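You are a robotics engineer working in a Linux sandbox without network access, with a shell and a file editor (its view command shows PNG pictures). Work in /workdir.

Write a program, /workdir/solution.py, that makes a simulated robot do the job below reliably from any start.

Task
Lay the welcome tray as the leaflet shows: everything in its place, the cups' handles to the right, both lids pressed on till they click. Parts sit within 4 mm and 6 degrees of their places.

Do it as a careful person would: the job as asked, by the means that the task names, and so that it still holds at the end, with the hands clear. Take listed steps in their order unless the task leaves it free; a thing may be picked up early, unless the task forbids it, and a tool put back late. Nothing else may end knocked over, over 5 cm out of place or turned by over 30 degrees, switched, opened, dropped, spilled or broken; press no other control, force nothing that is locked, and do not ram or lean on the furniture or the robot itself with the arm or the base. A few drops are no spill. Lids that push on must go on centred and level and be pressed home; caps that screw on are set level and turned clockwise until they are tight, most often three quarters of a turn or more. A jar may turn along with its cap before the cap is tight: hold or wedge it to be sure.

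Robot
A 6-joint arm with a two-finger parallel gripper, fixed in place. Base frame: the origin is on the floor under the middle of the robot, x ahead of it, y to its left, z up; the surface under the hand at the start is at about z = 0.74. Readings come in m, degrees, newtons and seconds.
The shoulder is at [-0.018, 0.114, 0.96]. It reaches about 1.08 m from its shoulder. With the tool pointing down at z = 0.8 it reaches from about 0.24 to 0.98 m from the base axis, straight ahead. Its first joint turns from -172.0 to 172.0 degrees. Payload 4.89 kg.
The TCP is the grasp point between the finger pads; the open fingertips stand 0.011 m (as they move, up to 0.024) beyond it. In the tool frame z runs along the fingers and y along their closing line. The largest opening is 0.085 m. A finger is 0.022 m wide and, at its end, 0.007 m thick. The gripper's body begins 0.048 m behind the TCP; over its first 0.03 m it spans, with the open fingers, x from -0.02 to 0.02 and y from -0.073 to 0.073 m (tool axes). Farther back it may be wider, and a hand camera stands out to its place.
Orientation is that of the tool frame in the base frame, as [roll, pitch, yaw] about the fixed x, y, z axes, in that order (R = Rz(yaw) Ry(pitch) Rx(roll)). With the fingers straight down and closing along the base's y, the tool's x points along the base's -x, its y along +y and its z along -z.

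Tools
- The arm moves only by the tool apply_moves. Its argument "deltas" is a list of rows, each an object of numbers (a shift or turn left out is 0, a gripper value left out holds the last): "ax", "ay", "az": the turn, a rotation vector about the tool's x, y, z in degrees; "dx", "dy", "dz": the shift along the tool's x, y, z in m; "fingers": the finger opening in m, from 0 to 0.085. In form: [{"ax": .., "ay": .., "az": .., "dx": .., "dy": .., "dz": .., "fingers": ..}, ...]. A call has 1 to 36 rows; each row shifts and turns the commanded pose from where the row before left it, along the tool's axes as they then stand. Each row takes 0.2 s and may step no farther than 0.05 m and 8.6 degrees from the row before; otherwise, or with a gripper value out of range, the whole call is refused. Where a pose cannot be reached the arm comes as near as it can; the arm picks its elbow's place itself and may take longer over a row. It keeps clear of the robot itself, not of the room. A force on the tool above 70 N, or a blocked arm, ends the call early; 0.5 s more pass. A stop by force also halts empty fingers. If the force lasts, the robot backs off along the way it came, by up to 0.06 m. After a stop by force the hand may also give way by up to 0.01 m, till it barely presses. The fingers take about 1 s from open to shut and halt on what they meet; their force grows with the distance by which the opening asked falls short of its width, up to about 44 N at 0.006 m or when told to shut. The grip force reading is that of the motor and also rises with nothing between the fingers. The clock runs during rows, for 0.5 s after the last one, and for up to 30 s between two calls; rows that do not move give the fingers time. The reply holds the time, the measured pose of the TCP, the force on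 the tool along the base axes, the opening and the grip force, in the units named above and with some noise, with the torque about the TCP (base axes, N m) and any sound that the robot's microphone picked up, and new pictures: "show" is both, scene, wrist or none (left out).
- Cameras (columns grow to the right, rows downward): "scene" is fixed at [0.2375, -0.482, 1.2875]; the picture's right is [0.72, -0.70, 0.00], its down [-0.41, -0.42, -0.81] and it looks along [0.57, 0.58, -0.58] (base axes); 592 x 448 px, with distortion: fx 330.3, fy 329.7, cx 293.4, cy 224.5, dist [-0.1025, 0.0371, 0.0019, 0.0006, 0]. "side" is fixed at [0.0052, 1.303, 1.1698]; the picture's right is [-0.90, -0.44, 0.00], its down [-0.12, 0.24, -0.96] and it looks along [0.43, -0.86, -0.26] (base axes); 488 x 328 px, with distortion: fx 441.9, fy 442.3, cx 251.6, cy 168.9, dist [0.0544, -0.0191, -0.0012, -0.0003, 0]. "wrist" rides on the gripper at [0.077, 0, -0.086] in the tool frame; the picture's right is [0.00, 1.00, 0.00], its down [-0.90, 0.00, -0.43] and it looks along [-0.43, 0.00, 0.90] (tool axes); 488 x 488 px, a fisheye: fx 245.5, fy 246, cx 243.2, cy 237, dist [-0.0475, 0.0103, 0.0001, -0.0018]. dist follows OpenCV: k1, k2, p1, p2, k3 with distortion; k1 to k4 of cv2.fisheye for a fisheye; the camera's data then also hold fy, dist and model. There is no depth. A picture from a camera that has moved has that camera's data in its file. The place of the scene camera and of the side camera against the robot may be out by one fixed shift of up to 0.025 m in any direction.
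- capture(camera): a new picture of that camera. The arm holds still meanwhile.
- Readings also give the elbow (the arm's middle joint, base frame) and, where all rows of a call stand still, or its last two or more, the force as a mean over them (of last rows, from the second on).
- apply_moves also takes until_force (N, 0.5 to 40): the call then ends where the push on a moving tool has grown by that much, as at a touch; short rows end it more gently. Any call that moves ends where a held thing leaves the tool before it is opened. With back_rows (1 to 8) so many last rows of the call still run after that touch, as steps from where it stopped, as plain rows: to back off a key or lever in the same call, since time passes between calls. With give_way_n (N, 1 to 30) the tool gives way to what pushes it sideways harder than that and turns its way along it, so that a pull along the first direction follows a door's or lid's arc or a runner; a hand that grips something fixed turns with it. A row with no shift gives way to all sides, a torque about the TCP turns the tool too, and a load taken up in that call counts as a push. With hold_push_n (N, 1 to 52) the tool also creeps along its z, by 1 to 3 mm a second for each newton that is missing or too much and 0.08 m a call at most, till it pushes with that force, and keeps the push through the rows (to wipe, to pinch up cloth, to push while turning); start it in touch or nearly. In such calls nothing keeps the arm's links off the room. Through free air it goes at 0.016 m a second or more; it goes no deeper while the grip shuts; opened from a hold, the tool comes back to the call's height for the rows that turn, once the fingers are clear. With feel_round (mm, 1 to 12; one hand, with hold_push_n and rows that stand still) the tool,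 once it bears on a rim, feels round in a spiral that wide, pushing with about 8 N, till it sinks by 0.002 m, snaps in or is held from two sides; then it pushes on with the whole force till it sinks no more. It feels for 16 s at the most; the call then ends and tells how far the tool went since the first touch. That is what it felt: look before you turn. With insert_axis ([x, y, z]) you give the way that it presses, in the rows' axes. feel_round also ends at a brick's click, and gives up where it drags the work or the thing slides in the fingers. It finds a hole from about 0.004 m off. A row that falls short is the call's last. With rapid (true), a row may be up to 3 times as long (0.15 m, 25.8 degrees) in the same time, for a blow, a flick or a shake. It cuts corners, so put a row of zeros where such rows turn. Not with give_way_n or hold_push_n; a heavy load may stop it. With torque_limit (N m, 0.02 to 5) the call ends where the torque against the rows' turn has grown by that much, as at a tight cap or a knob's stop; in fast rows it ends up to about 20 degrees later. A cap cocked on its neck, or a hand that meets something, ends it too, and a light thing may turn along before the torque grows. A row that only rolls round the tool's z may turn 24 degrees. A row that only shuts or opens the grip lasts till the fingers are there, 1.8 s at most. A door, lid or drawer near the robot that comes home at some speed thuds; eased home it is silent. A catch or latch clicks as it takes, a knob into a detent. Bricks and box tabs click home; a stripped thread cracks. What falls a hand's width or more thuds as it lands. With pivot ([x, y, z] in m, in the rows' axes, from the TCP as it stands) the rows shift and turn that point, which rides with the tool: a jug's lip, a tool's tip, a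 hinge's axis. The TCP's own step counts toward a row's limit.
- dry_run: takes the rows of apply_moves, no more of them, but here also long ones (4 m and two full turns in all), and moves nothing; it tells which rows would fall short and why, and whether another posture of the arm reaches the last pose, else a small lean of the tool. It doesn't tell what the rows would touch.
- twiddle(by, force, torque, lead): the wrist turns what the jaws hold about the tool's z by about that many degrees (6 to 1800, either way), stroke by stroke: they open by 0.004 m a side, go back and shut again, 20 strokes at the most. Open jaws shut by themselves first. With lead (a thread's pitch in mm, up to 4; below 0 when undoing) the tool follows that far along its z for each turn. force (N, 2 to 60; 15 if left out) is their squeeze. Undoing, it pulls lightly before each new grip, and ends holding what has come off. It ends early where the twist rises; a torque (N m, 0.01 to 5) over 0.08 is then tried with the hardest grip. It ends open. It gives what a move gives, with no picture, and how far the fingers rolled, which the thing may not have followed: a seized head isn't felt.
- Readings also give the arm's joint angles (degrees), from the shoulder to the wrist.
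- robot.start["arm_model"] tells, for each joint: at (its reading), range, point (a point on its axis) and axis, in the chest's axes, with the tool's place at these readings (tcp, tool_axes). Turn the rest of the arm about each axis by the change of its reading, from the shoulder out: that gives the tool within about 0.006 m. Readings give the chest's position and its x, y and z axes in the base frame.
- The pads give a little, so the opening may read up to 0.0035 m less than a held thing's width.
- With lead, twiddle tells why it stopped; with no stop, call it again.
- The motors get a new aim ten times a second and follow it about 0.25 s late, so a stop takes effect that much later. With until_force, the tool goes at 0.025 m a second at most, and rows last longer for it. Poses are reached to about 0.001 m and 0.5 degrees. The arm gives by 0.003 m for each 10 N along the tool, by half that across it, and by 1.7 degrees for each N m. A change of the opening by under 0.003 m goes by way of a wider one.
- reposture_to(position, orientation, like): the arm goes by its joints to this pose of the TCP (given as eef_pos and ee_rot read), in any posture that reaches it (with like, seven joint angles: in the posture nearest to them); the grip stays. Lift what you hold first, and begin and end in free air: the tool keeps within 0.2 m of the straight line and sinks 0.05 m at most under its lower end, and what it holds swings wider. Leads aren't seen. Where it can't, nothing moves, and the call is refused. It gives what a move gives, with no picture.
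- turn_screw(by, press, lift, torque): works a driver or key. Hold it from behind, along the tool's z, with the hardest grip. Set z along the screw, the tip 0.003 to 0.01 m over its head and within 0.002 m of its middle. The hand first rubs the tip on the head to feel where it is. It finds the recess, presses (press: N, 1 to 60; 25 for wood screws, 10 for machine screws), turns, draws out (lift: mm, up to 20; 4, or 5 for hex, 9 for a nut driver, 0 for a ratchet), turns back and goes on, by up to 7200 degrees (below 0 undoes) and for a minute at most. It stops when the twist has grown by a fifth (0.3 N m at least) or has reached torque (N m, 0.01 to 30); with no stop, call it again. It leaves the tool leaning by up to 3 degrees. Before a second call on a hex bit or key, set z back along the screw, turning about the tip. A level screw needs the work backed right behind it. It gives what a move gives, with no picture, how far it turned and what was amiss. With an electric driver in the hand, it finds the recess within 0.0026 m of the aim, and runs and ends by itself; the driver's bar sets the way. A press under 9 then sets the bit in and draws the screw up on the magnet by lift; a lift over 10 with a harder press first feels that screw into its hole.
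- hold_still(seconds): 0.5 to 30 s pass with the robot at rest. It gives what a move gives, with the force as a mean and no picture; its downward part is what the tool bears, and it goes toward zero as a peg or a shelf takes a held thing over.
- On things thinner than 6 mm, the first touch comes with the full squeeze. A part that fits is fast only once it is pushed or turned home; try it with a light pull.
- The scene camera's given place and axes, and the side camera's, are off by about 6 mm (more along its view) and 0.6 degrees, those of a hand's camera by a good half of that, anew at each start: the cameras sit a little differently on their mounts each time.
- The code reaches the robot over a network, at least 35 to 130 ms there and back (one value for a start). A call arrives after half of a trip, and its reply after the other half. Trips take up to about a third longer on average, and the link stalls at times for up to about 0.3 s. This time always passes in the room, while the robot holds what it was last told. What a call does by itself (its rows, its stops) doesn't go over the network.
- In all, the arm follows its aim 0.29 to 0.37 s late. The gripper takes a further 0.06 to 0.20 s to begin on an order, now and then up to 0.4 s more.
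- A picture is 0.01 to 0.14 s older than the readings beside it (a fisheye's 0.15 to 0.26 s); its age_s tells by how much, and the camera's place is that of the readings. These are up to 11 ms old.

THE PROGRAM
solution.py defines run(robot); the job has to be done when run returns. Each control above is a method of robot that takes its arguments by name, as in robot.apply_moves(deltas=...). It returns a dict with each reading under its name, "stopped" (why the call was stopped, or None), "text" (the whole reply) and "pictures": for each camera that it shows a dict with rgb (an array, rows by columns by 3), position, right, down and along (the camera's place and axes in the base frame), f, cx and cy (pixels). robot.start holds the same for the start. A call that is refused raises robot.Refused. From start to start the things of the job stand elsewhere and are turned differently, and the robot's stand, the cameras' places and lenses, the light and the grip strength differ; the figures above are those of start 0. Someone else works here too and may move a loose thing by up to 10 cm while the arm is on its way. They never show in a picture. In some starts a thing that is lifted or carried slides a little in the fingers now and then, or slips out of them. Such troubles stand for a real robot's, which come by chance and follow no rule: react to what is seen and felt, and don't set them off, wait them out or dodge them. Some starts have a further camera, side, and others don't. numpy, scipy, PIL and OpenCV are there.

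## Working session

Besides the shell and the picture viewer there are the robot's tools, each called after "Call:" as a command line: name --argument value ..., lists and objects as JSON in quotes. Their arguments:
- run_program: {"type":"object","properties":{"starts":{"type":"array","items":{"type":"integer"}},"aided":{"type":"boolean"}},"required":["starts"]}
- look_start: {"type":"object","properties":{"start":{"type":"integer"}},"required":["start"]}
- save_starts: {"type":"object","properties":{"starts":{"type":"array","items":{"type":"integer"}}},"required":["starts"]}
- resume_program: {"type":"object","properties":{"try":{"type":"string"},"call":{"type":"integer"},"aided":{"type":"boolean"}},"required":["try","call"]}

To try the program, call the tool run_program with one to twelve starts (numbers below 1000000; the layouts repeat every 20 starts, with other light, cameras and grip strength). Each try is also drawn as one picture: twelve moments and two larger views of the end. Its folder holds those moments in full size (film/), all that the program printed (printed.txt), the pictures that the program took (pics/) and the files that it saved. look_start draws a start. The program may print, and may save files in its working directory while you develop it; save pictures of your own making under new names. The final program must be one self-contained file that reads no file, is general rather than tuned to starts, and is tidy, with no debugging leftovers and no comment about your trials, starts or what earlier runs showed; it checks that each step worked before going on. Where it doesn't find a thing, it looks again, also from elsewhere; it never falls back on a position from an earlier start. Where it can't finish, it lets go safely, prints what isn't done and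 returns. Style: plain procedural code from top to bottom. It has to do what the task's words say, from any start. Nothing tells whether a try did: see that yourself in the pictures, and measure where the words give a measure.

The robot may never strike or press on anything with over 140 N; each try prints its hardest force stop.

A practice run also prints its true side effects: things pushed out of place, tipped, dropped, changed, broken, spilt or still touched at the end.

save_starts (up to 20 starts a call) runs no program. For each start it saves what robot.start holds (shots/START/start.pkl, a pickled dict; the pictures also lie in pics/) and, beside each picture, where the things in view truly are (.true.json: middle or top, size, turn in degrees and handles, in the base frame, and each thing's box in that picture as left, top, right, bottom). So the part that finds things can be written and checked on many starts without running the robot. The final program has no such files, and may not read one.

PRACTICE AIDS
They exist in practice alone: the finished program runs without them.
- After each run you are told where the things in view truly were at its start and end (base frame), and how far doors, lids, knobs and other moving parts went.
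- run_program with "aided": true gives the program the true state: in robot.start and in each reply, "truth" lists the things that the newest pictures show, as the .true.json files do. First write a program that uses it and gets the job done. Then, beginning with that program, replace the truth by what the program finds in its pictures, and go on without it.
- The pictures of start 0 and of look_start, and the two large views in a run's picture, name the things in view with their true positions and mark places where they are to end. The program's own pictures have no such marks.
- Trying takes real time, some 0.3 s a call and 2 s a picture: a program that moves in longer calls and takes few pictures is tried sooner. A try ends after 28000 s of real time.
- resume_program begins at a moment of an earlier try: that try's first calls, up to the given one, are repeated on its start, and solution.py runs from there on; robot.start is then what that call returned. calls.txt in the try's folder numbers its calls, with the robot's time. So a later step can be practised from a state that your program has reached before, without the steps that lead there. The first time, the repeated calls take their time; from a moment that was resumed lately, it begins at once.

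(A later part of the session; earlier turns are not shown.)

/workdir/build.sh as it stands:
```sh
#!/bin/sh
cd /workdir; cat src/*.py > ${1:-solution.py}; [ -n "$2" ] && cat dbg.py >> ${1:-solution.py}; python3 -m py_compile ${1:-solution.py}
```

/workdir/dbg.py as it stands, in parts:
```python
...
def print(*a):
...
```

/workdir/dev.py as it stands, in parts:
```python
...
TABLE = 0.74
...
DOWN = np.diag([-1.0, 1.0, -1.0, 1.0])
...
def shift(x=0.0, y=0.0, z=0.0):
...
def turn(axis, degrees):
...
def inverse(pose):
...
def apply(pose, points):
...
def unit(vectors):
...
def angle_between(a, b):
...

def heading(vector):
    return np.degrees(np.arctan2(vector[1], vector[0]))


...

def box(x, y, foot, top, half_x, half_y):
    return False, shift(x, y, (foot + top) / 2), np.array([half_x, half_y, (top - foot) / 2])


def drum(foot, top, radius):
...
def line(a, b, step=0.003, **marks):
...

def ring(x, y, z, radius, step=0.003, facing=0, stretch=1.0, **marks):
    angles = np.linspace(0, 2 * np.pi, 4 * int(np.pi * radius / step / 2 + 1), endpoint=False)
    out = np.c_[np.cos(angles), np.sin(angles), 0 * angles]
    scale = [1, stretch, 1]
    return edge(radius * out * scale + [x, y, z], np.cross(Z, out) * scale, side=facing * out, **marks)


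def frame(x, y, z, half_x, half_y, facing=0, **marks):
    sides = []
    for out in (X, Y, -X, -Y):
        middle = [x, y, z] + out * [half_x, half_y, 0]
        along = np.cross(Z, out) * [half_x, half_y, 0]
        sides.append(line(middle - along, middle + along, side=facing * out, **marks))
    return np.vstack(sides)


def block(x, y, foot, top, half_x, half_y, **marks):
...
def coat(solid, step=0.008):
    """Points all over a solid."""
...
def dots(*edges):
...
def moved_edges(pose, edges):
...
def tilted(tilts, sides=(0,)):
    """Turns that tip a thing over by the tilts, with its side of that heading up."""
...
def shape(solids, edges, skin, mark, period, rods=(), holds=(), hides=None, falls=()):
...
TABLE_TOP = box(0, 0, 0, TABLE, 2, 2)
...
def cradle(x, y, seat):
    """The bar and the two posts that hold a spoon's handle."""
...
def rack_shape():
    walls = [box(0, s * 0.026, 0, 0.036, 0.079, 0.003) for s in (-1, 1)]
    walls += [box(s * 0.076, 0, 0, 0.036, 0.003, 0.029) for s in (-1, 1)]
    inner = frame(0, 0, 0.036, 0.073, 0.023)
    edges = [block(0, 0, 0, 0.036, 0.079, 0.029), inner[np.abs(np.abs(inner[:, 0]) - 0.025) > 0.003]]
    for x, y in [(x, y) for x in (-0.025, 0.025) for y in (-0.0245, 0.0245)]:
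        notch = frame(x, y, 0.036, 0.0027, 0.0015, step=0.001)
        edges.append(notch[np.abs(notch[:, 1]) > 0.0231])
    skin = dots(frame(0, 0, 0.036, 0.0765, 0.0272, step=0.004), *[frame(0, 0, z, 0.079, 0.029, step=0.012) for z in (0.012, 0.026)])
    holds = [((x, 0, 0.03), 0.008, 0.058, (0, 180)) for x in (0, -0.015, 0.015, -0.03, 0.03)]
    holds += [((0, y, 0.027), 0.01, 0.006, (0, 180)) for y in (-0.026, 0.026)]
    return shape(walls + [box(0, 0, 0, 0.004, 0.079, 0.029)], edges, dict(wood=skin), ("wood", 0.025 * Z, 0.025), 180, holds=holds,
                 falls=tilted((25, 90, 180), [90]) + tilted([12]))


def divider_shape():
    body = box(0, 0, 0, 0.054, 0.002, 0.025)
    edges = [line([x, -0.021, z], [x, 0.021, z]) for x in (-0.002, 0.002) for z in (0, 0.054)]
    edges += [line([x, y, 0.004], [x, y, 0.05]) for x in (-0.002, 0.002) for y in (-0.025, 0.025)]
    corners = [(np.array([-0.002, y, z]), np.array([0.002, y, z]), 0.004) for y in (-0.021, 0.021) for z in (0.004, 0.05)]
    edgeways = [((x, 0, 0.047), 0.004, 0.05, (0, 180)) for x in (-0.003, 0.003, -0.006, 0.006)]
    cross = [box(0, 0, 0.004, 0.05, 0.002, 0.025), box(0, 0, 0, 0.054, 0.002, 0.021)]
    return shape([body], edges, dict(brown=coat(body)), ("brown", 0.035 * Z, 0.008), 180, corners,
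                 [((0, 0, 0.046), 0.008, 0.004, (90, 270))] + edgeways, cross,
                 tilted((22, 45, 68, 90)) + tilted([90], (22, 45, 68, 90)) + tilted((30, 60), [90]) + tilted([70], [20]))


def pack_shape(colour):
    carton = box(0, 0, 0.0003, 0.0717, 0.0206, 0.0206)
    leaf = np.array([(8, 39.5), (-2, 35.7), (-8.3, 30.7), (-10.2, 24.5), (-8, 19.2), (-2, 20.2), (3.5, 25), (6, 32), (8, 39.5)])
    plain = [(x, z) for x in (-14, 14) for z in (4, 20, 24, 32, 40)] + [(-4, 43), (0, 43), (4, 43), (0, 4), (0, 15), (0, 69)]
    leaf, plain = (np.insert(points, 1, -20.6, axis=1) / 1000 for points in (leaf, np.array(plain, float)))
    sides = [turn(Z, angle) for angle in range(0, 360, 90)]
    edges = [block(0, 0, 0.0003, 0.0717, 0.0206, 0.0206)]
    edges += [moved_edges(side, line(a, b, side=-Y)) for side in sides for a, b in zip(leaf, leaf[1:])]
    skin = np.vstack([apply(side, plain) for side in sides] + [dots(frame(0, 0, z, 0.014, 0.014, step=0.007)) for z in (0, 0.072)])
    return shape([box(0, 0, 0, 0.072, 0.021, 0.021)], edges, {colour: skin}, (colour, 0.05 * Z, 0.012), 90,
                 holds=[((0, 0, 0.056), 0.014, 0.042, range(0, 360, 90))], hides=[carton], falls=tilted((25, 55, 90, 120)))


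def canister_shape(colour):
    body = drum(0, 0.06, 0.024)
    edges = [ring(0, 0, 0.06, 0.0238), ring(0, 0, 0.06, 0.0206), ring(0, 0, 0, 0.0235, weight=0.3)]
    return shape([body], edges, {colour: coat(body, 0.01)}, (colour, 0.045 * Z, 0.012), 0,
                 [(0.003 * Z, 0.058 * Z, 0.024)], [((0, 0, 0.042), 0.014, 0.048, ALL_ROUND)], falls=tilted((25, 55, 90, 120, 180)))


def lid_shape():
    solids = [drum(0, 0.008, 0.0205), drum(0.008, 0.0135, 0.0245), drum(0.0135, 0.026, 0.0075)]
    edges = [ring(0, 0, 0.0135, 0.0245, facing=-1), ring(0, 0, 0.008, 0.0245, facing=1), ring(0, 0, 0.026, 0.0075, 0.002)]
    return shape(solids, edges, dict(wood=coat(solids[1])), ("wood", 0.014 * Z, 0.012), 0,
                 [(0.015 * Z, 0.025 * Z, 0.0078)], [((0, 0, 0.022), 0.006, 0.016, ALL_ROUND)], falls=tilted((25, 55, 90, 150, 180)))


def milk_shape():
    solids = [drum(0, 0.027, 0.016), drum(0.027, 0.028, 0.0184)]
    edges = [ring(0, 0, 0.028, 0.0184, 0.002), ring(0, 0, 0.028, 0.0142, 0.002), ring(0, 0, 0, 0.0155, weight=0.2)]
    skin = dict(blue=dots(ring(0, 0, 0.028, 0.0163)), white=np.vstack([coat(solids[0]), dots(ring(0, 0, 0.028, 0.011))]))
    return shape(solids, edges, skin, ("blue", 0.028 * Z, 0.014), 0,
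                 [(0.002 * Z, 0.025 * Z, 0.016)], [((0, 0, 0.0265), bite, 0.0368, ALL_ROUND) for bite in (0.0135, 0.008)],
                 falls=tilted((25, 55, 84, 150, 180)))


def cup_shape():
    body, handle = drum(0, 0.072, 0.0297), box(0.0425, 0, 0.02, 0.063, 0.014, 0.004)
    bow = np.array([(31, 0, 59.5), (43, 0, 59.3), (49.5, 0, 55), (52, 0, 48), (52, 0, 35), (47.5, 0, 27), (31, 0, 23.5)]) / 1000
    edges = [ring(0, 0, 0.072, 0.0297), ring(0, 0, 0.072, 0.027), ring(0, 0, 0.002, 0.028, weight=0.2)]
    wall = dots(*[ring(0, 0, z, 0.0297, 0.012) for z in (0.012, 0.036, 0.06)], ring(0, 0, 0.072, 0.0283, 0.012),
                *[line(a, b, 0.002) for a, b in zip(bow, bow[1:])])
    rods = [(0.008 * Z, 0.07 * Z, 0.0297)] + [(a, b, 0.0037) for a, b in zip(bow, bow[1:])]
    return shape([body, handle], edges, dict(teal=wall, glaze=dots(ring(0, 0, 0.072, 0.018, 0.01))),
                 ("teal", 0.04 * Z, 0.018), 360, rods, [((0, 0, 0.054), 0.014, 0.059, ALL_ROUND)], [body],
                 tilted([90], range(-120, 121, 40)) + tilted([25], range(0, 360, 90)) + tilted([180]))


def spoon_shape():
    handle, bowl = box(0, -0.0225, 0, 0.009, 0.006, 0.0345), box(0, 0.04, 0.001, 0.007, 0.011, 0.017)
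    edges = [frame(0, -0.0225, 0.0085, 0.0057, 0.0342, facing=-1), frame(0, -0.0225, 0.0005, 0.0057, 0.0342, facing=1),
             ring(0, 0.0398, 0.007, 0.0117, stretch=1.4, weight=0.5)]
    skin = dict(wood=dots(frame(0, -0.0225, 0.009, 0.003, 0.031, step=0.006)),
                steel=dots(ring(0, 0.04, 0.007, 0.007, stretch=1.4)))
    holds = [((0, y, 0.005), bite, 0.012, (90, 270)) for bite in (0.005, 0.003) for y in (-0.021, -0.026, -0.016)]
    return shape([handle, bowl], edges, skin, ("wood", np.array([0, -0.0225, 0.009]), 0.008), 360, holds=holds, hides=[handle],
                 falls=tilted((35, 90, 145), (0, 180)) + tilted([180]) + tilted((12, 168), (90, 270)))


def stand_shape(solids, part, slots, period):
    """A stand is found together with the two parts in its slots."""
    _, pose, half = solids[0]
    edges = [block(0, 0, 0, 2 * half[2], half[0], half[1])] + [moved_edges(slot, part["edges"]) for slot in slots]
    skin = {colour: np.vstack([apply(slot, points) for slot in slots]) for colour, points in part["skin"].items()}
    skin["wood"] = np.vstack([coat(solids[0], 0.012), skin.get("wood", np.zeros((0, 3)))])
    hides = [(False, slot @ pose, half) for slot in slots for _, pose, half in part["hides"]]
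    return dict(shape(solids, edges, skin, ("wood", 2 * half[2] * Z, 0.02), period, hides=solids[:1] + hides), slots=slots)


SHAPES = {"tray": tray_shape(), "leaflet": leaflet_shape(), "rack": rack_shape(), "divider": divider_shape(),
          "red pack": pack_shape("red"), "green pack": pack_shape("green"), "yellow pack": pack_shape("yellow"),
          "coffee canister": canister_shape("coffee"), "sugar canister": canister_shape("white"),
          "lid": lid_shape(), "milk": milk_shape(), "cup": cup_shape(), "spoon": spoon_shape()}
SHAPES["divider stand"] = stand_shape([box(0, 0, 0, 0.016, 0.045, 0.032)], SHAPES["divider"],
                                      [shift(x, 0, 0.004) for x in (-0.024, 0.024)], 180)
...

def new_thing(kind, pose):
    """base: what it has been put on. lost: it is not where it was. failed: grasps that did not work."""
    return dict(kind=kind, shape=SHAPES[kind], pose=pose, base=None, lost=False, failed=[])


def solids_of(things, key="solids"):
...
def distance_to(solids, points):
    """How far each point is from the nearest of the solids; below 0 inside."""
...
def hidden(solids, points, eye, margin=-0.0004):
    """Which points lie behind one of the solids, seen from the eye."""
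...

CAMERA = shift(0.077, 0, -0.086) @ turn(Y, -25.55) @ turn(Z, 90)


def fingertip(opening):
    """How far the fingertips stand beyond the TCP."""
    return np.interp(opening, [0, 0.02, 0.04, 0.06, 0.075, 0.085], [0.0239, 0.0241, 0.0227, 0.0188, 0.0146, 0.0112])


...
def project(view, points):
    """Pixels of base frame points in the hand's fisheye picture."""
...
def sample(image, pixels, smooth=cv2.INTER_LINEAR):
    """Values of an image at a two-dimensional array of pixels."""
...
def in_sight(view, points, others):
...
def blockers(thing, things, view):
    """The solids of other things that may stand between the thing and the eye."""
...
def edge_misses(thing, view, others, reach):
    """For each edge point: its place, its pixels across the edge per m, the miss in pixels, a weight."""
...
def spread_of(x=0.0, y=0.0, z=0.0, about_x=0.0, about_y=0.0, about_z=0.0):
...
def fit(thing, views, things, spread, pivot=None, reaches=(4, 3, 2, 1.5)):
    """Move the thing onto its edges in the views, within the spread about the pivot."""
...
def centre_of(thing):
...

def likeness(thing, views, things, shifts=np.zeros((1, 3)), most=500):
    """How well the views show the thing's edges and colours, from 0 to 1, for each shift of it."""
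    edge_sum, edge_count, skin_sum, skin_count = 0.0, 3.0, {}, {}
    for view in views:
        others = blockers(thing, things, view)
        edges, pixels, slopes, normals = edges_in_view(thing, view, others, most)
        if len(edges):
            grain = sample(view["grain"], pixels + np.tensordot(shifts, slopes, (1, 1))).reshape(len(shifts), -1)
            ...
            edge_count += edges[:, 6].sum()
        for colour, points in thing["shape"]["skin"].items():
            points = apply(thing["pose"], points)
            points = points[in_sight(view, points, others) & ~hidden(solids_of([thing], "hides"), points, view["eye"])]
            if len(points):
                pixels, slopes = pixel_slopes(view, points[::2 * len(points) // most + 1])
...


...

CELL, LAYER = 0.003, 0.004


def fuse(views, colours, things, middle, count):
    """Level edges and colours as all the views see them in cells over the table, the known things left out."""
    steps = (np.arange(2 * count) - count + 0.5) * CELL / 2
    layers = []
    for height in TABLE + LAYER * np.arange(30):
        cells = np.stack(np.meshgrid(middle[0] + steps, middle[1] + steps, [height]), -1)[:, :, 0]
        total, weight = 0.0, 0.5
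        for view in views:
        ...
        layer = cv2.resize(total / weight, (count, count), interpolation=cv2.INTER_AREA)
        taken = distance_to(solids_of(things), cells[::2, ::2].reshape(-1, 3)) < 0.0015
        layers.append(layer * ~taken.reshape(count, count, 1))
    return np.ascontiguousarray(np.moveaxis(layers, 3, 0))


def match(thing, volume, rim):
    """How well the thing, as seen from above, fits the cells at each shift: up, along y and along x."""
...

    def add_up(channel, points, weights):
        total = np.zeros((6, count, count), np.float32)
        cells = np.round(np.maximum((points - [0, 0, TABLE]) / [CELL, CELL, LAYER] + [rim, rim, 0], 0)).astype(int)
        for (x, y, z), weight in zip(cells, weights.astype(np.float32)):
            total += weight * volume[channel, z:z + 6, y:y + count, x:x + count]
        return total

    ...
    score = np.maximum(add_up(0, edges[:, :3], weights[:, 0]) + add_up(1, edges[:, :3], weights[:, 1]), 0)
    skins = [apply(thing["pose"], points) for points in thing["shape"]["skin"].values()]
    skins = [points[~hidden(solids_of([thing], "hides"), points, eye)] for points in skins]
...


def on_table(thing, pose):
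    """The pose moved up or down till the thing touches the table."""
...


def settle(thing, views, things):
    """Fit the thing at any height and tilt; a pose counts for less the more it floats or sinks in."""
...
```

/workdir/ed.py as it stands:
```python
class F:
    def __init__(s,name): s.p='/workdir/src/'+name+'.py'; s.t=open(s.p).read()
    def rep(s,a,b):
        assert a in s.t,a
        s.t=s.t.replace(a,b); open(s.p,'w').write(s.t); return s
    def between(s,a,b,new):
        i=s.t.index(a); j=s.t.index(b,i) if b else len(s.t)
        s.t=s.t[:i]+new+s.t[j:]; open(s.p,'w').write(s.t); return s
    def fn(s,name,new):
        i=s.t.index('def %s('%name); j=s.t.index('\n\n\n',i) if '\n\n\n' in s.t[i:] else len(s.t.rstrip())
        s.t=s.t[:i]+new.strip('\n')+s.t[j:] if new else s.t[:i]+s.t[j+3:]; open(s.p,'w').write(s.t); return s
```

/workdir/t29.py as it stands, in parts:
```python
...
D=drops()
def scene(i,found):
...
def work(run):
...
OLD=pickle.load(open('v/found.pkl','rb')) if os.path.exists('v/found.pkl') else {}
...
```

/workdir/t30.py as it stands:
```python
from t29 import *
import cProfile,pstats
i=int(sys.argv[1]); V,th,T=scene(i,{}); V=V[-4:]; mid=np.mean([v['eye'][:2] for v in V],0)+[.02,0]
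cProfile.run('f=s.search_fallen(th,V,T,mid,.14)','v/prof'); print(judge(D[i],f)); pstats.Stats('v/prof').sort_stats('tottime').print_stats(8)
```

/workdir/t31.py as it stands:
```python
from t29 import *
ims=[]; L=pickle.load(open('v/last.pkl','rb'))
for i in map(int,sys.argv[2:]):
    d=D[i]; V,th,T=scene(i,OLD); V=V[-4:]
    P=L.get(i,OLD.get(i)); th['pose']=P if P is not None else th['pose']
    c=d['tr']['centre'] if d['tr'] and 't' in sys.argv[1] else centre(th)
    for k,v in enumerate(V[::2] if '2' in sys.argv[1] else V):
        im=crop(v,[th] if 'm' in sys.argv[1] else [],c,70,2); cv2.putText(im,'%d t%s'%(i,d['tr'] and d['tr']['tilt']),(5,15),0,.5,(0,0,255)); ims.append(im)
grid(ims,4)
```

```bash
cd /workdir; export OMP_NUM_THREADS=1 OPENBLAS_NUM_THREADS=1; sed -i 's/c,70,2)/c,*((35,4) if "z" in sys.argv[1] else (70,2)))/' t31.py; python3 t31.py tz 30 66 100 178
```

```text
(no output)
```

View /workdir/v/a.png

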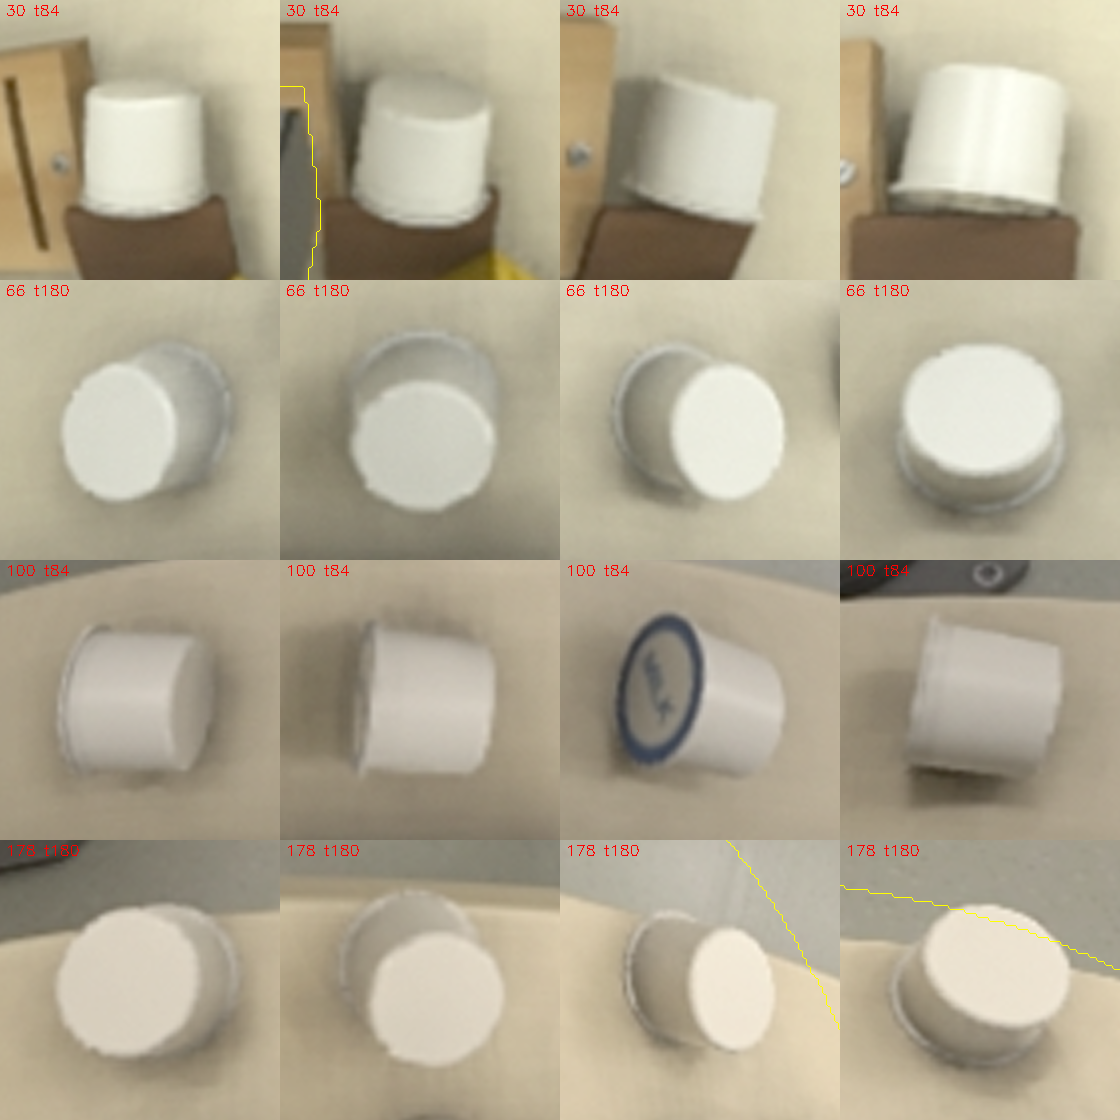

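```bash
cd /workdir; export OMP_NUM_THREADS=1 OPENBLAS_NUM_THREADS=1; python3 - <<'E'
from ed import F
F('c_vision').rep("""    for a, b, radius in thing["shape"]["rods"]:
        axis = unit(b - a)
        towards = local_eye - a - (local_eye - a) @ axis * axis
        inside = radius / np.linalg.norm(towards)
        for side in (-1, 1) if inside < 0.9 else ():
            out = radius * (inside * unit(towards) + side * np.sqrt(1 - inside ** 2) * np.cross(axis, unit(towards)))
            edges.append(line(a + out, b + out))
""","""    for a, b, *radii in thing["shape"]["rods"]:
        axis, flare = unit(b - a), (radii[-1] - radii[0]) / np.linalg.norm(b - a)
        along = (local_eye - a) @ axis
        towards = local_eye - a - along * axis
        inside = (radii[0] + flare * along) / np.linalg.norm(towards)
        for side in (-1, 1) if abs(inside) < 0.9 else ():
            out = inside * unit(towards) + side * np.sqrt(1 - inside ** 2) * np.cross(axis, unit(towards))
            edges.append(line(a + radii[0] * out, b + radii[-1] * out))
""")
E
./build.sh dev.py; cat > t33.py <<'E'
from t29 import *
from dev import *
def milk(rf,rt,zt=.024):
    solids=[drum(0,.009,rf),drum(.009,.027,(rf+rt)/2),drum(.027,.028,.0184)]
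    edges=[ring(0,0,.028,.0184,.002),ring(0,0,.028,.0142,.002),ring(0,0,0,rf,.002)]
    return shape(solids,edges,dict(white=coat(solids[1])),('blue',.028*Z,.014),0,[(.001*Z,zt*Z,rf,rt)])
for i in (30,47,66,100,159,178,189,34):
    d=D[i]; V,th,T=scene(i,OLD); V=V[-4:]; c=np.array(d['tr']['centre']); res=[]
    th['shape']=milk(.0145,.017); tries=[]
    for yaw in range(0,360,15) if d['tr']['tilt']<170 else [0]:
        th['pose']=shift(*c)@turn(Z,yaw)@turn(Y,d['tr']['tilt'])@shift(z=-.014); fit(th,V,T,spread_of(.002,.002,.002,3,3,5),shift(*c)); tries.append((likeness(th,V,T)[0],yaw,th['pose']))
    P=max(tries)[2]
    for rf in (.013,.0135,.014,.0145,.015,.0155):
        for rt in (.016,.0165,.017,.0175):
            th['shape']=milk(rf,rt); th['pose']=P; fit(th,V,T,spread_of(.002,.002,.002,3,3,5),shift(*c),(2,1.5))
            m=[edge_misses(th,v,blockers(th,T,v),2) for v in V]; ms=np.concatenate([x[2] for x in m]); w=np.concatenate([x[3] for x in m])
            res.append((round(float((w*np.exp(-ms**2/.5)).mean()),3),rf,rt,round(float(likeness(th,V,T)[0]),2),round(angle_between(th['pose'][:3,2],Z))))
    print(i,d['tr']['tilt'],sorted(res)[::-1][:3])
E
python3 t33.py
```

```text
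30 84 [(0.61, 0.015, 0.017, 0.78, 83), (0.609, 0.0155, 0.017, 0.77, 82), (0.605, 0.015, 0.0175, 0.78, 83)]
47 84 [(0.644, 0.015, 0.017, 0.81, 85), (0.641, 0.0155, 0.017, 0.81, 84), (0.639, 0.0155, 0.0165, 0.82, 85)]
66 180 [(0.653, 0.0155, 0.0175, 0.81, 179), (0.647, 0.0155, 0.017, 0.81, 179), (0.638, 0.0155, 0.0165, 0.8, 179)]
100 84 [(0.655, 0.015, 0.017, 0.83, 84), (0.652, 0.015, 0.0175, 0.82, 84), (0.649, 0.0155, 0.017, 0.82, 84)]
159 84 [(0.569, 0.014, 0.0175, 0.8, 84), (0.564, 0.014, 0.017, 0.81, 85), (0.561, 0.015, 0.017, 0.81, 84)]
178 180 [(0.664, 0.0155, 0.0175, 0.85, 180), (0.653, 0.0155, 0.017, 0.85, 180), (0.637, 0.0155, 0.0165, 0.84, 180)]
189 84 [(0.66, 0.015, 0.017, 0.83, 85), (0.659, 0.015, 0.0175, 0.83, 85), (0.651, 0.0145, 0.0175, 0.83, 85)]
34 89 [(0.665, 0.015, 0.017, 0.82, 90), (0.664, 0.015, 0.0175, 0.81, 90), (0.655, 0.0155, 0.017, 0.81, 90)]
```

```bash
cd /workdir; export OMP_NUM_THREADS=1 OPENBLAS_NUM_THREADS=1; cat > /tmp/e1.py <<'E'
from ed import F
F('a_head').rep('''def heading(vector):''','''def tilt_of(pose, upright=Z):
    return angle_between(pose[:3, 2], upright)


def heading(vector):''')
f=F('b_models')
f.between('# rods:','def box(','''# rods:   both ends and the radii of round pieces, whose outline depends on the view.
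# hides:  the solids that hide its own edges.
# holds:  the grasps, each with a cost, the tool's pose on the thing and the width there.
# falls:  the turns in which it may come to rest after a fall.
# rights: the tilt from which it rights itself when it is let go.

ALL_ROUND = range(0, 360, 15)
LEANS = np.arange(-180, 180, 7.5)


def fingertip(opening):
    """How far the fingertips stand beyond the TCP."""
    return np.interp(opening, [0, 0.02, 0.04, 0.06, 0.075, 0.085], [0.0239, 0.0241, 0.0227, 0.0188, 0.0146, 0.0112])


def hold(point, bite, width, spins, cost=0.0, least_lean=0, most_lean=180):
    """Grasps whose fingertips reach past the point by the bite, turned and leaning all ways."""
    tip = shift(z=bite - fingertip(width))
    return [dict(cost=cost, grasp=shift(*point) @ turn(Z, spin) @ DOWN @ turn(Y, lean) @ tip, width=width, probe=False)
            for spin in spins for lean in LEANS if least_lean <= abs(lean) <= most_lean]


def pinch(corner, width, cost, most_lean=70, probe=False):
    """Grasps on a low thing: the pads shut along the pose's x, with their lowest corners at its origin.

    With probe, the fingertips first feel for what the thing lies on.
    """
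    return [dict(cost=cost, width=width, probe=probe, grasp=corner @ turn(Z, spin) @ DOWN @ turn(Y, lean)
                 @ shift(-0.011 * np.sign(lean), 0, -fingertip(width)))
            for spin in (90, 270) for lean in LEANS if abs(lean) <= most_lean]


''')
f.fn('shape','''def shape(solids, edges, skin, mark, period, rods=(), hides=None, holds=(), falls=(), rights=20):
    hull = np.vstack([coat(solid) for solid in solids])
    twins = [turn(Z, angle) for angle in range(0, 360, period or 15)]
    return dict(solids=solids, edges=np.vstack(edges), skin=skin, mark=mark, period=period, rods=rods,
                hides=hides or solids, holds=holds, falls=list(falls), rights=rights,
                hull=hull, size=np.linalg.norm(hull, axis=1).max(), twins=twins)''')
f.between('    holds = [((x, 0, 0.03), 0.008, 0.058','def divider_shape','''    holds = [hold((x, 0, 0.03), 0.008, 0.058, (0, 180), 35 * abs(x)) for x in (0, -0.015, 0.015, -0.03, 0.03)]
    holds += [hold((0, y, 0.027), 0.01, 0.006, (0, 180), 1.5, most_lean=45) for y in (-0.026, 0.026)]
    return shape(walls + [box(0, 0, 0, 0.004, 0.079, 0.029)], edges, dict(wood=skin), ("wood", 0.025 * Z, 0.025), 180,
                 holds=sum(holds, []), falls=tilted([25], [90]) + tilted([12]))


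''')
f.between('    edgeways = [((x, 0, 0.047)','def pack_shape','''    cross = [box(0, 0, 0.004, 0.05, 0.002, 0.025), box(0, 0, 0, 0.054, 0.002, 0.021)]
    holds = hold((0, 0, 0.046), 0.008, 0.004, (90, 270), most_lean=70)
    for face in (turn(Y, 90) @ shift(z=-0.0008), turn(Y, -90) @ shift(z=-0.0008)):
        holds += pinch(shift(z=0.049) @ face @ turn(Z, 90), 0.05, 1, probe=True)
        holds += pinch(shift(z=0.027) @ face @ turn(Z, 90), 0.05, 1, 15, probe=True)
        holds += pinch(shift(z=0.027) @ face, 0.054, 1, 15, probe=True)
    flip = shift(z=0.054) @ turn(X, 180)
    holds += [dict(one, grasp=flip @ one["grasp"]) for one in holds]
    falls = tilted((22, 45, 68, 90)) + tilted((22, 45, 68, 90), [90]) + tilted([90], (45, 90)) + tilted([70], [90])
    divider = shape([body], edges, dict(brown=coat(body)), ("brown", 0.035 * Z, 0.008), 180, corners, cross, holds,
                    [turn(Y, -tilt) @ turn(X, side) for tilt, sides in ((0, (22, 45, 68, 90)), (90, [0])) for side in sides]
                    + [turn(Y, -tilt) @ turn(X, side) for tilt in (22, 45, 68) for side in (0, 90)], 0)
    return dict(divider, twins=divider["twins"] + [flip @ twin for twin in divider["twins"]])


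''')
f.rep('''    falls = tilted((22, 45, 68, 90)) + tilted((22, 45, 68, 90), [90]) + tilted([90], (45, 90)) + tilted([70], [90])
    divider = shape([body], edges, dict(brown=coat(body)), ("brown", 0.035 * Z, 0.008), 180, corners, cross, holds,
                    [turn(Y, -tilt) @ turn(X, side) for tilt, sides in ((0, (22, 45, 68, 90)), (90, [0])) for side in sides]
                    + [turn(Y, -tilt) @ turn(X, side) for tilt in (22, 45, 68) for side in (0, 90)], 0)
''','''    falls = tilted((18, 36, 54, 72, 90), (0, 90)) + [turn(Y, -tilt) @ turn(X, 90) for tilt in (25, 50, 72)]
    divider = shape([body], edges, dict(brown=coat(body)), ("brown", 0.035 * Z, 0.008), 180, corners, cross,
                    holds, falls, 0)
''')
f.between('    return shape([box(0, 0, 0, 0.072, 0.021, 0.021)], edges','def canister_shape','''    holds = hold((0, 0, 0.056), 0.014, 0.042, range(0, 360, 90))
    holds += hold((0, 0, 0.036), 0.012, 0.042, range(0, 360, 90), 0.3, least_lean=30)
    return shape([box(0, 0, 0, 0.072, 0.021, 0.021)], edges, {colour: skin}, (colour, 0.05 * Z, 0.012), 90, [],
                 [carton], holds, tilted((25, 55, 90, 120, 180)))


''')
f.fn('canister_shape','''def canister_shape(colour):
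    body = drum(0, 0.06, 0.024)
    edges = [ring(0, 0, 0.06, 0.0238), ring(0, 0, 0.06, 0.0206), foot_ring(0.0235)]
    holds = hold((0, 0, 0.042), 0.014, 0.048, ALL_ROUND) + hold((0, 0, 0.03), 0.012, 0.048, ALL_ROUND, -0.3, 30)
    return shape([body], edges, {colour: coat(body, 0.01)}, (colour, 0.045 * Z, 0.012), 0,
                 [(0.003 * Z, 0.058 * Z, 0.024)], holds=holds, falls=tilted((25, 55, 90, 120, 180)), rights=25)''')
f.fn('lid_shape','''def lid_shape():
    solids = [drum(0, 0.008, 0.0205), drum(0.008, 0.0135, 0.0245), drum(0.0135, 0.026, 0.0075)]
    edges = [ring(0, 0, 0.0135, 0.0245, facing=-1), ring(0, 0, 0.008, 0.0245, facing=1),
             ring(0, 0, 0.026, 0.0075, 0.002), foot_ring(0.0205, 0)]
    holds = hold((0, 0, 0.022), 0.006, 0.016, ALL_ROUND, most_lean=60)
    holds += hold((0, 0, 0.011), 0.005, 0.049, ALL_ROUND, 2, least_lean=30)
    return shape(solids, edges, dict(wood=coat(solids[1])), ("wood", 0.014 * Z, 0.012), 0,
                 [(0.015 * Z, 0.025 * Z, 0.0078)], holds=holds, falls=tilted((25, 55, 90, 145, 180)), rights=50)''')
f.fn('milk_shape','''def milk_shape():
    solids = [drum(0, 0.012, 0.0152), drum(0.012, 0.027, 0.0164), drum(0.027, 0.028, 0.0184)]
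    edges = [ring(0, 0, 0.028, 0.0184, 0.002), ring(0, 0, 0.028, 0.0142, 0.002), foot_ring(0.0152)]
    white = np.vstack([coat(drum(0, 0.027, 0.0162)), dots(ring(0, 0, 0.028, 0.011))])
    holds = hold((0, 0, 0.0265), 0.0135, 0.0368, ALL_ROUND) + hold((0, 0, 0.0265), 0.008, 0.0368, ALL_ROUND, 0.3)
    holds += hold((0, 0, 0.013), 0.004, 0.033, ALL_ROUND, 0.3, least_lean=90)
    return shape(solids, edges, dict(white=white, blue=dots(ring(0, 0, 0.028, 0.0163))), ("blue", 0.028 * Z, 0.014), 0,
                 [(0.001 * Z, 0.025 * Z, 0.0152, 0.0171)], holds=holds, falls=tilted((25, 55, 84, 150, 180)), rights=30)''')
f.rep('ring(0, 0, 0.002, 0.028, weight=0.2)]','foot_ring(0.028)]')
f.between('    return shape([body, handle], edges, dict(teal','def spoon_shape','''    holds = hold((0, 0, 0.054), 0.014, 0.059, ALL_ROUND) + hold((0, 0, 0.034), 0.01, 0.059, ALL_ROUND, -0.3, 30)
    falls = tilted([90], range(-120, 121, 40)) + tilted([25], range(0, 360, 90)) + tilted([180])
    return shape([body, handle], edges, dict(teal=wall, glaze=dots(ring(0, 0, 0.072, 0.018, 0.01))),
                 ("teal", 0.04 * Z, 0.018), 360, rods, [body], holds, falls, 25)


''')
f.between('    holds = [((0, y, 0.005), bite, 0.012','def stand_shape','''    holds = [hold((0, y, 0.005), bite, 0.012, (90, 270), cost + 60 * abs(y + 0.021), most_lean=30)
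             for bite, cost in ((0.005, 0), (0.003, 0.9)) for y in (-0.021, -0.026, -0.016)]
    holds += [pinch(shift(0, y, 0.0045) @ turn(Y, roll) @ shift(z=-0.003), 0.009 if roll % 180 else 0.012, cost)
              for roll in range(0, 360, 90) for y, cost in ((-0.021, 1.5), (-0.046, 2.5), (0.0, 2.5))]
    falls = tilted((35, 90, 145), (0, 180)) + tilted([180]) + tilted((12, 168), (90, 270))
    return shape([handle, bowl], edges, skin, ("wood", np.array([0, -0.0225, 0.009]), 0.008), 360, [], [handle],
                 sum(holds, []), falls, 70)


''')
f.fn('stand_shape','''def stand_shape(plate, solids, part, slots, period):
    """A stand is found together with the two parts in its slots."""
    half = plate[2]
    edges = [block(0, 0, 0, 2 * half[2], half[0], half[1])] + [moved_edges(slot, part["edges"]) for slot in slots]
    skin = {colour: np.vstack([apply(slot, points) for slot in slots]) for colour, points in part["skin"].items()}
    skin["wood"] = np.vstack([coat(plate, 0.012), skin.get("wood", np.zeros((0, 3)))])
    hides = [plate] + [(False, slot @ pose, size) for slot in slots for _, pose, size in part["hides"]]
    return dict(shape(solids, edges, skin, ("wood", 2 * half[2] * Z, 0.02), period, hides=hides), slots=slots)


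def divider_stand_shape(divider):
    solids = [box(0, 0, 0, 0.004, 0.045, 0.032), box(0, 0, 0, 0.016, 0.0213, 0.032)]
    for side in (-1, 1):
        solids += [box(side * 0.036, 0, 0, 0.016, 0.009, 0.032), box(0, side * 0.029, 0, 0.016, 0.045, 0.003)]
    slots = [shift(x, 0, 0.004) for x in (-0.024, 0.024)]
    return stand_shape(box(0, 0, 0, 0.016, 0.045, 0.032), solids, divider, slots, 180)


def spoon_stand_shape(spoon):
    plate = box(0, 0, 0, 0.004, 0.0355, 0.0335)
    cradles = [solid for x in (-0.022, 0.022) for y in (-0.024, 0.024) for solid in cradle(x, y, 0.01)]
    return stand_shape(plate, [plate] + cradles, spoon, [shift(x, 0.021, 0.01) for x in (-0.022, 0.022)], 360)''')
f.between('SHAPES["divider stand"]','def new_thing','''SHAPES["divider stand"] = divider_stand_shape(SHAPES["divider"])
SHAPES["spoon stand"] = spoon_stand_shape(SHAPES["spoon"])


''')
f.rep('''def frame(x, y, z''','''def foot_ring(radius, from_above=0.25):
    """The foot's edge, which is clear from below but in shadow from above."""
    below = ring(0, 0, 0, radius, side=-Z)
    return np.vstack([below, ring(0, 0, 0, radius, side=Z, weight=from_above)]) if from_above else below


def frame(x, y, z''')
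f.rep('''def ring(x, y, z, radius, step=0.003, facing=0, stretch=1.0, **marks):''','''def ring(x, y, z, radius, step=0.003, facing=0, stretch=1.0, side=0.0, **marks):''').rep('np.cross(Z, out) * scale, side=facing * out, **marks)','np.cross(Z, out) * scale, side=side + facing * out, **marks)')
f.rep('''CAMERA = shift(0.077, 0, -0.086) @ turn(Y, -25.55) @ turn(Z, 90)


def fingertip(opening):
    """How far the fingertips stand beyond the TCP."""
    return np.interp(opening, [0, 0.02, 0.04, 0.06, 0.075, 0.085], [0.0239, 0.0241, 0.0227, 0.0188, 0.0146, 0.0112])
''','''CAMERA = shift(0.077, 0, -0.086) @ turn(Y, -25.55) @ turn(Z, 90)
''')
f.fn('new_thing','''def new_thing(kind, pose, lost=False):
    """base: what it has been put on. home: where it last rested. failed: grasps that did not work."""
    return dict(kind=kind, shape=SHAPES[kind], pose=pose, home=pose, base=None, lost=lost, searches=0, failed=[])''')

f=F('d_find')
f.rep('''def likeness(thing''','''def skin_in_view(thing, eye):
    """The thing's points that face the eye, by colour; the colours of its top count only from well above."""
    from_above = unit(apply(inverse(thing["pose"]), eye))[2] > 0.4
    skin = {colour: apply(thing["pose"], points) for colour, points in thing["shape"]["skin"].items()
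            if from_above or colour not in ("blue", "glaze")}
    return {colour: points[~hidden(solids_of([thing], "hides"), points, eye)] for colour, points in skin.items()}


def likeness(thing''')
f.rep('''        for colour, points in thing["shape"]["skin"].items():
            points = apply(thing["pose"], points)
            points = points[in_sight(view, points, others) & ~hidden(solids_of([thing], "hides"), points, view["eye"])]
''','''        for colour, points in skin_in_view(thing, view["eye"]).items():
            points = points[in_sight(view, points, others)]
''')
f.between('CELL, LAYER = ','def fuse','CELL, LAYER, LAYERS, SPAN = 0.003, 0.004, 8, 0.13\n\n\n')
f.rep('for height in TABLE + LAYER * np.arange(30):','for height in TABLE + LAYER * np.arange(32):')
f.rep('''        taken = distance_to(solids_of(things), cells[::2, ::2].reshape(-1, 3)) < 0.0015
''','''        level = [solid for solid in solids if abs(solid[1][2, 3] - height) < np.abs(solid[1][2, :3]) @ solid[2] + LAYER]
        taken = distance_to(level, cells[::2, ::2].reshape(-1, 3)) < 0.0015
''').rep('    layers = []\n','    layers, solids = [], solids_of(things)\n')
f.rep('np.zeros((6, count, count)','np.zeros((LAYERS, count, count)').rep('z:z + 6,','z:z + LAYERS,')
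f.between('    skins = [apply(thing["pose"], points) for points in thing["shape"]["skin"].values()]','def on_table','''    skin = {colour: points[::len(points) // 16 + 1] for colour, points in skin_in_view(thing, eye).items() if len(points)}
    for colour, points in skin.items():
        channel = 2 + list(thing["shape"]["skin"]).index(colour)
        score *= add_up(channel, points, np.ones(len(points)) / len(points)) ** (1 / len(skin))
    return score


''')
f.between('def settle',None,'''def guesses(thing, views, things, middle):
    """For each way of coming to rest, the poses round the middle that match the views best."""
    shape, poses = thing["shape"], []
    size = np.linalg.norm(shape["hull"] - shape["hull"].mean(0), axis=1).max()
    rim, half = int(size / CELL) + 2, int(SPAN / CELL)
    volume = fuse(views, shape["skin"], things, middle, 2 * (half + rim) + 1)
    for rest in [np.eye(4)] + shape["falls"]:
        peaks = []
        for yaw in np.arange(0, max(shape["period"], 1) if rest[2, 2] > 0.99 else 360, min(12, np.degrees(0.006 / size))):
            pose = on_table(thing, turn(Z, yaw) @ rest @ shift(*-shape["hull"].mean(0)))
            scores = match(dict(thing, pose=pose), volume, rim)
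            z, y, x = np.unravel_index(scores.argmax(), scores.shape)
            peaks.append((scores.max(), shift(*middle + CELL * np.array([x - half, y - half]), LAYER * z) @ pose))
        poses += [pose for _, pose in sorted(peaks, key=lambda peak: -peak[0])[:4]]
    return poses


def settled(thing, pose, views, things, tilt=10):
    """The thing fitted from the pose, at any height. It counts for less if it floats or is in another's room."""
    thing = dict(thing, pose=pose)
    fit(thing, views, things, spread_of(0.01, 0.01, 0.01, tilt, tilt, 10), shift(*centre_of(thing)), (6, 4, 3, 2, 1.5))
    gap = distance_to(solids_of(things) + [TABLE_TOP], apply(thing["pose"], thing["shape"]["hull"])).min()
    twice = any(np.linalg.norm(centre_of(other) - centre_of(thing)) < 0.004 for other in things)
    thing["likeness"] = likeness(thing, views, things)[0] - 15 * np.clip(abs(gap) - 0.003, 0, 0.02) - twice
    return thing


def most_like(candidates):
    return max(candidates, key=lambda thing: thing["likeness"])


def bowl_opens_up(spoon, views, things):
    """What a hollow bowl mirrors seems to float over it; what its back mirrors seems to lie under it."""
    patch = np.vstack([ring(0, 0.04, 0.0045, radius, 0.001, stretch=1.4)[:, :3] for radius in np.arange(1, 12) / 1000])
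    patch, agreement = apply(spoon["pose"], patch), {}
    views = [view for view in views if in_sight(view, patch, solids_of(things)).mean() > 0.7]
    for height in np.r_[-12:-1, 2:13] / 1000 if len(views) > 1 else []:
        shades = np.array([sample(view["tones"], project(view, patch[None] + height * Z))[0, :, 0] for view in views])
        agreement[height] = np.linalg.norm(unit(shades - shades.mean(1, keepdims=True)).sum(0))
    return max(agreement, key=agreement.get, default=1) > 0


def search_fallen(thing, views, things, middle):
    """The thing in whatever pose the views show it best round the middle."""
    things = [other for other in things if np.linalg.norm(other["pose"][:2, 3] - middle) < 0.4]
    poses = [thing["pose"], thing["home"]] + guesses(thing, views, things, middle)
    best = most_like(settled(thing, pose, views, things) for pose in poses)
    for _ in range(2):
        pivot = shift(*centre_of(best))
        jogs = [turn(axis, sign * 10) for axis in (X, Y) for sign in (-1, 1)] + [shift(z=-0.006), shift(z=0.006)]
        best = most_like([best] + [settled(thing, pivot @ jog @ inverse(pivot) @ best["pose"], views, things) for jog in jogs])
    if thing["kind"] == "spoon" and abs(best["pose"][2, 2]) > 0.4:
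        if bowl_opens_up(best, views, things) != (best["pose"][2, 2] > 0):
            best["pose"] = best["pose"] @ shift(z=0.009) @ turn(Y, 180)
    best["pose"] = min((best["pose"] @ twin for twin in thing["shape"]["twins"]), key=tilt_of)
    return squared_up(best, views, things) if tilt_of(best["pose"]) < 20 else best


def squared_up(thing, views, things):
    """The nearly upright thing set quite upright, and on the table if close to it, unless the views gainsay that."""
    pivot, up = shift(*centre_of(thing)), thing["pose"][:3, 2]
    pose = pivot @ turn(unit(np.cross(up, Z)), angle_between(up, Z)) @ inverse(pivot) @ thing["pose"]
    upright = settled(thing, pose, views, things, tilt=0)
    if abs(upright["pose"][2, 3] - TABLE) < 0.002:
        upright["pose"] = on_table(upright, upright["pose"])
    return upright if upright["likeness"] > thing["likeness"] - 0.04 else thing


''')
E
python3 /tmp/e1.py 2>&1 || (cd /workdir; PYTHONPATH=. python3 /tmp/e1.py); ./build.sh dev.py; sed -i 's/s.search_fallen(th,V,T,mid,.14)/s.search_fallen(th,V,T,mid)/' t29.py t30.py; time python3 -c "
import dev as s, numpy as np
for k,v in s.SHAPES.items(): print(k,len(v['holds']))
h=s.pinch(np.eye(4),.05,0)
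for g in h[::5]:
    c=s.apply(g['grasp'],[[x,0,s.fingertip(.05)] for x in (-.011,.011)]); print(c.round(4).tolist())
"
```

```text
tray 0
leaflet 0
rack 532
divider 308
red pack 356
green pack 356
yellow pack 356
coffee canister 2136
sugar canister 2136
lid 1392
milk 2904
cup 2136
spoon 564
divider stand 0
spoon stand 0
[[0.0, 0.0, 0.0], [-0.0, -0.0084, -0.0203]]
[[0.0, 0.0, 0.0], [-0.0, -0.0191, -0.011]]
[[0.0, 0.0218, -0.0029], [0.0, 0.0, 0.0]]
[[0.0, 0.0156, -0.0156], [0.0, 0.0, 0.0]]
[[0.0, 0.0, 0.0], [0.0, 0.011, -0.0191]]
[[0.0, 0.0, 0.0], [0.0, 0.0203, -0.0084]]
[[-0.0, -0.0213, -0.0057], [0.0, 0.0, 0.0]]
[[-0.0, -0.0134, -0.0175], [0.0, 0.0, 0.0]]
real	0m2.386s
user	0m1.640s
sys	0m0.256s
```

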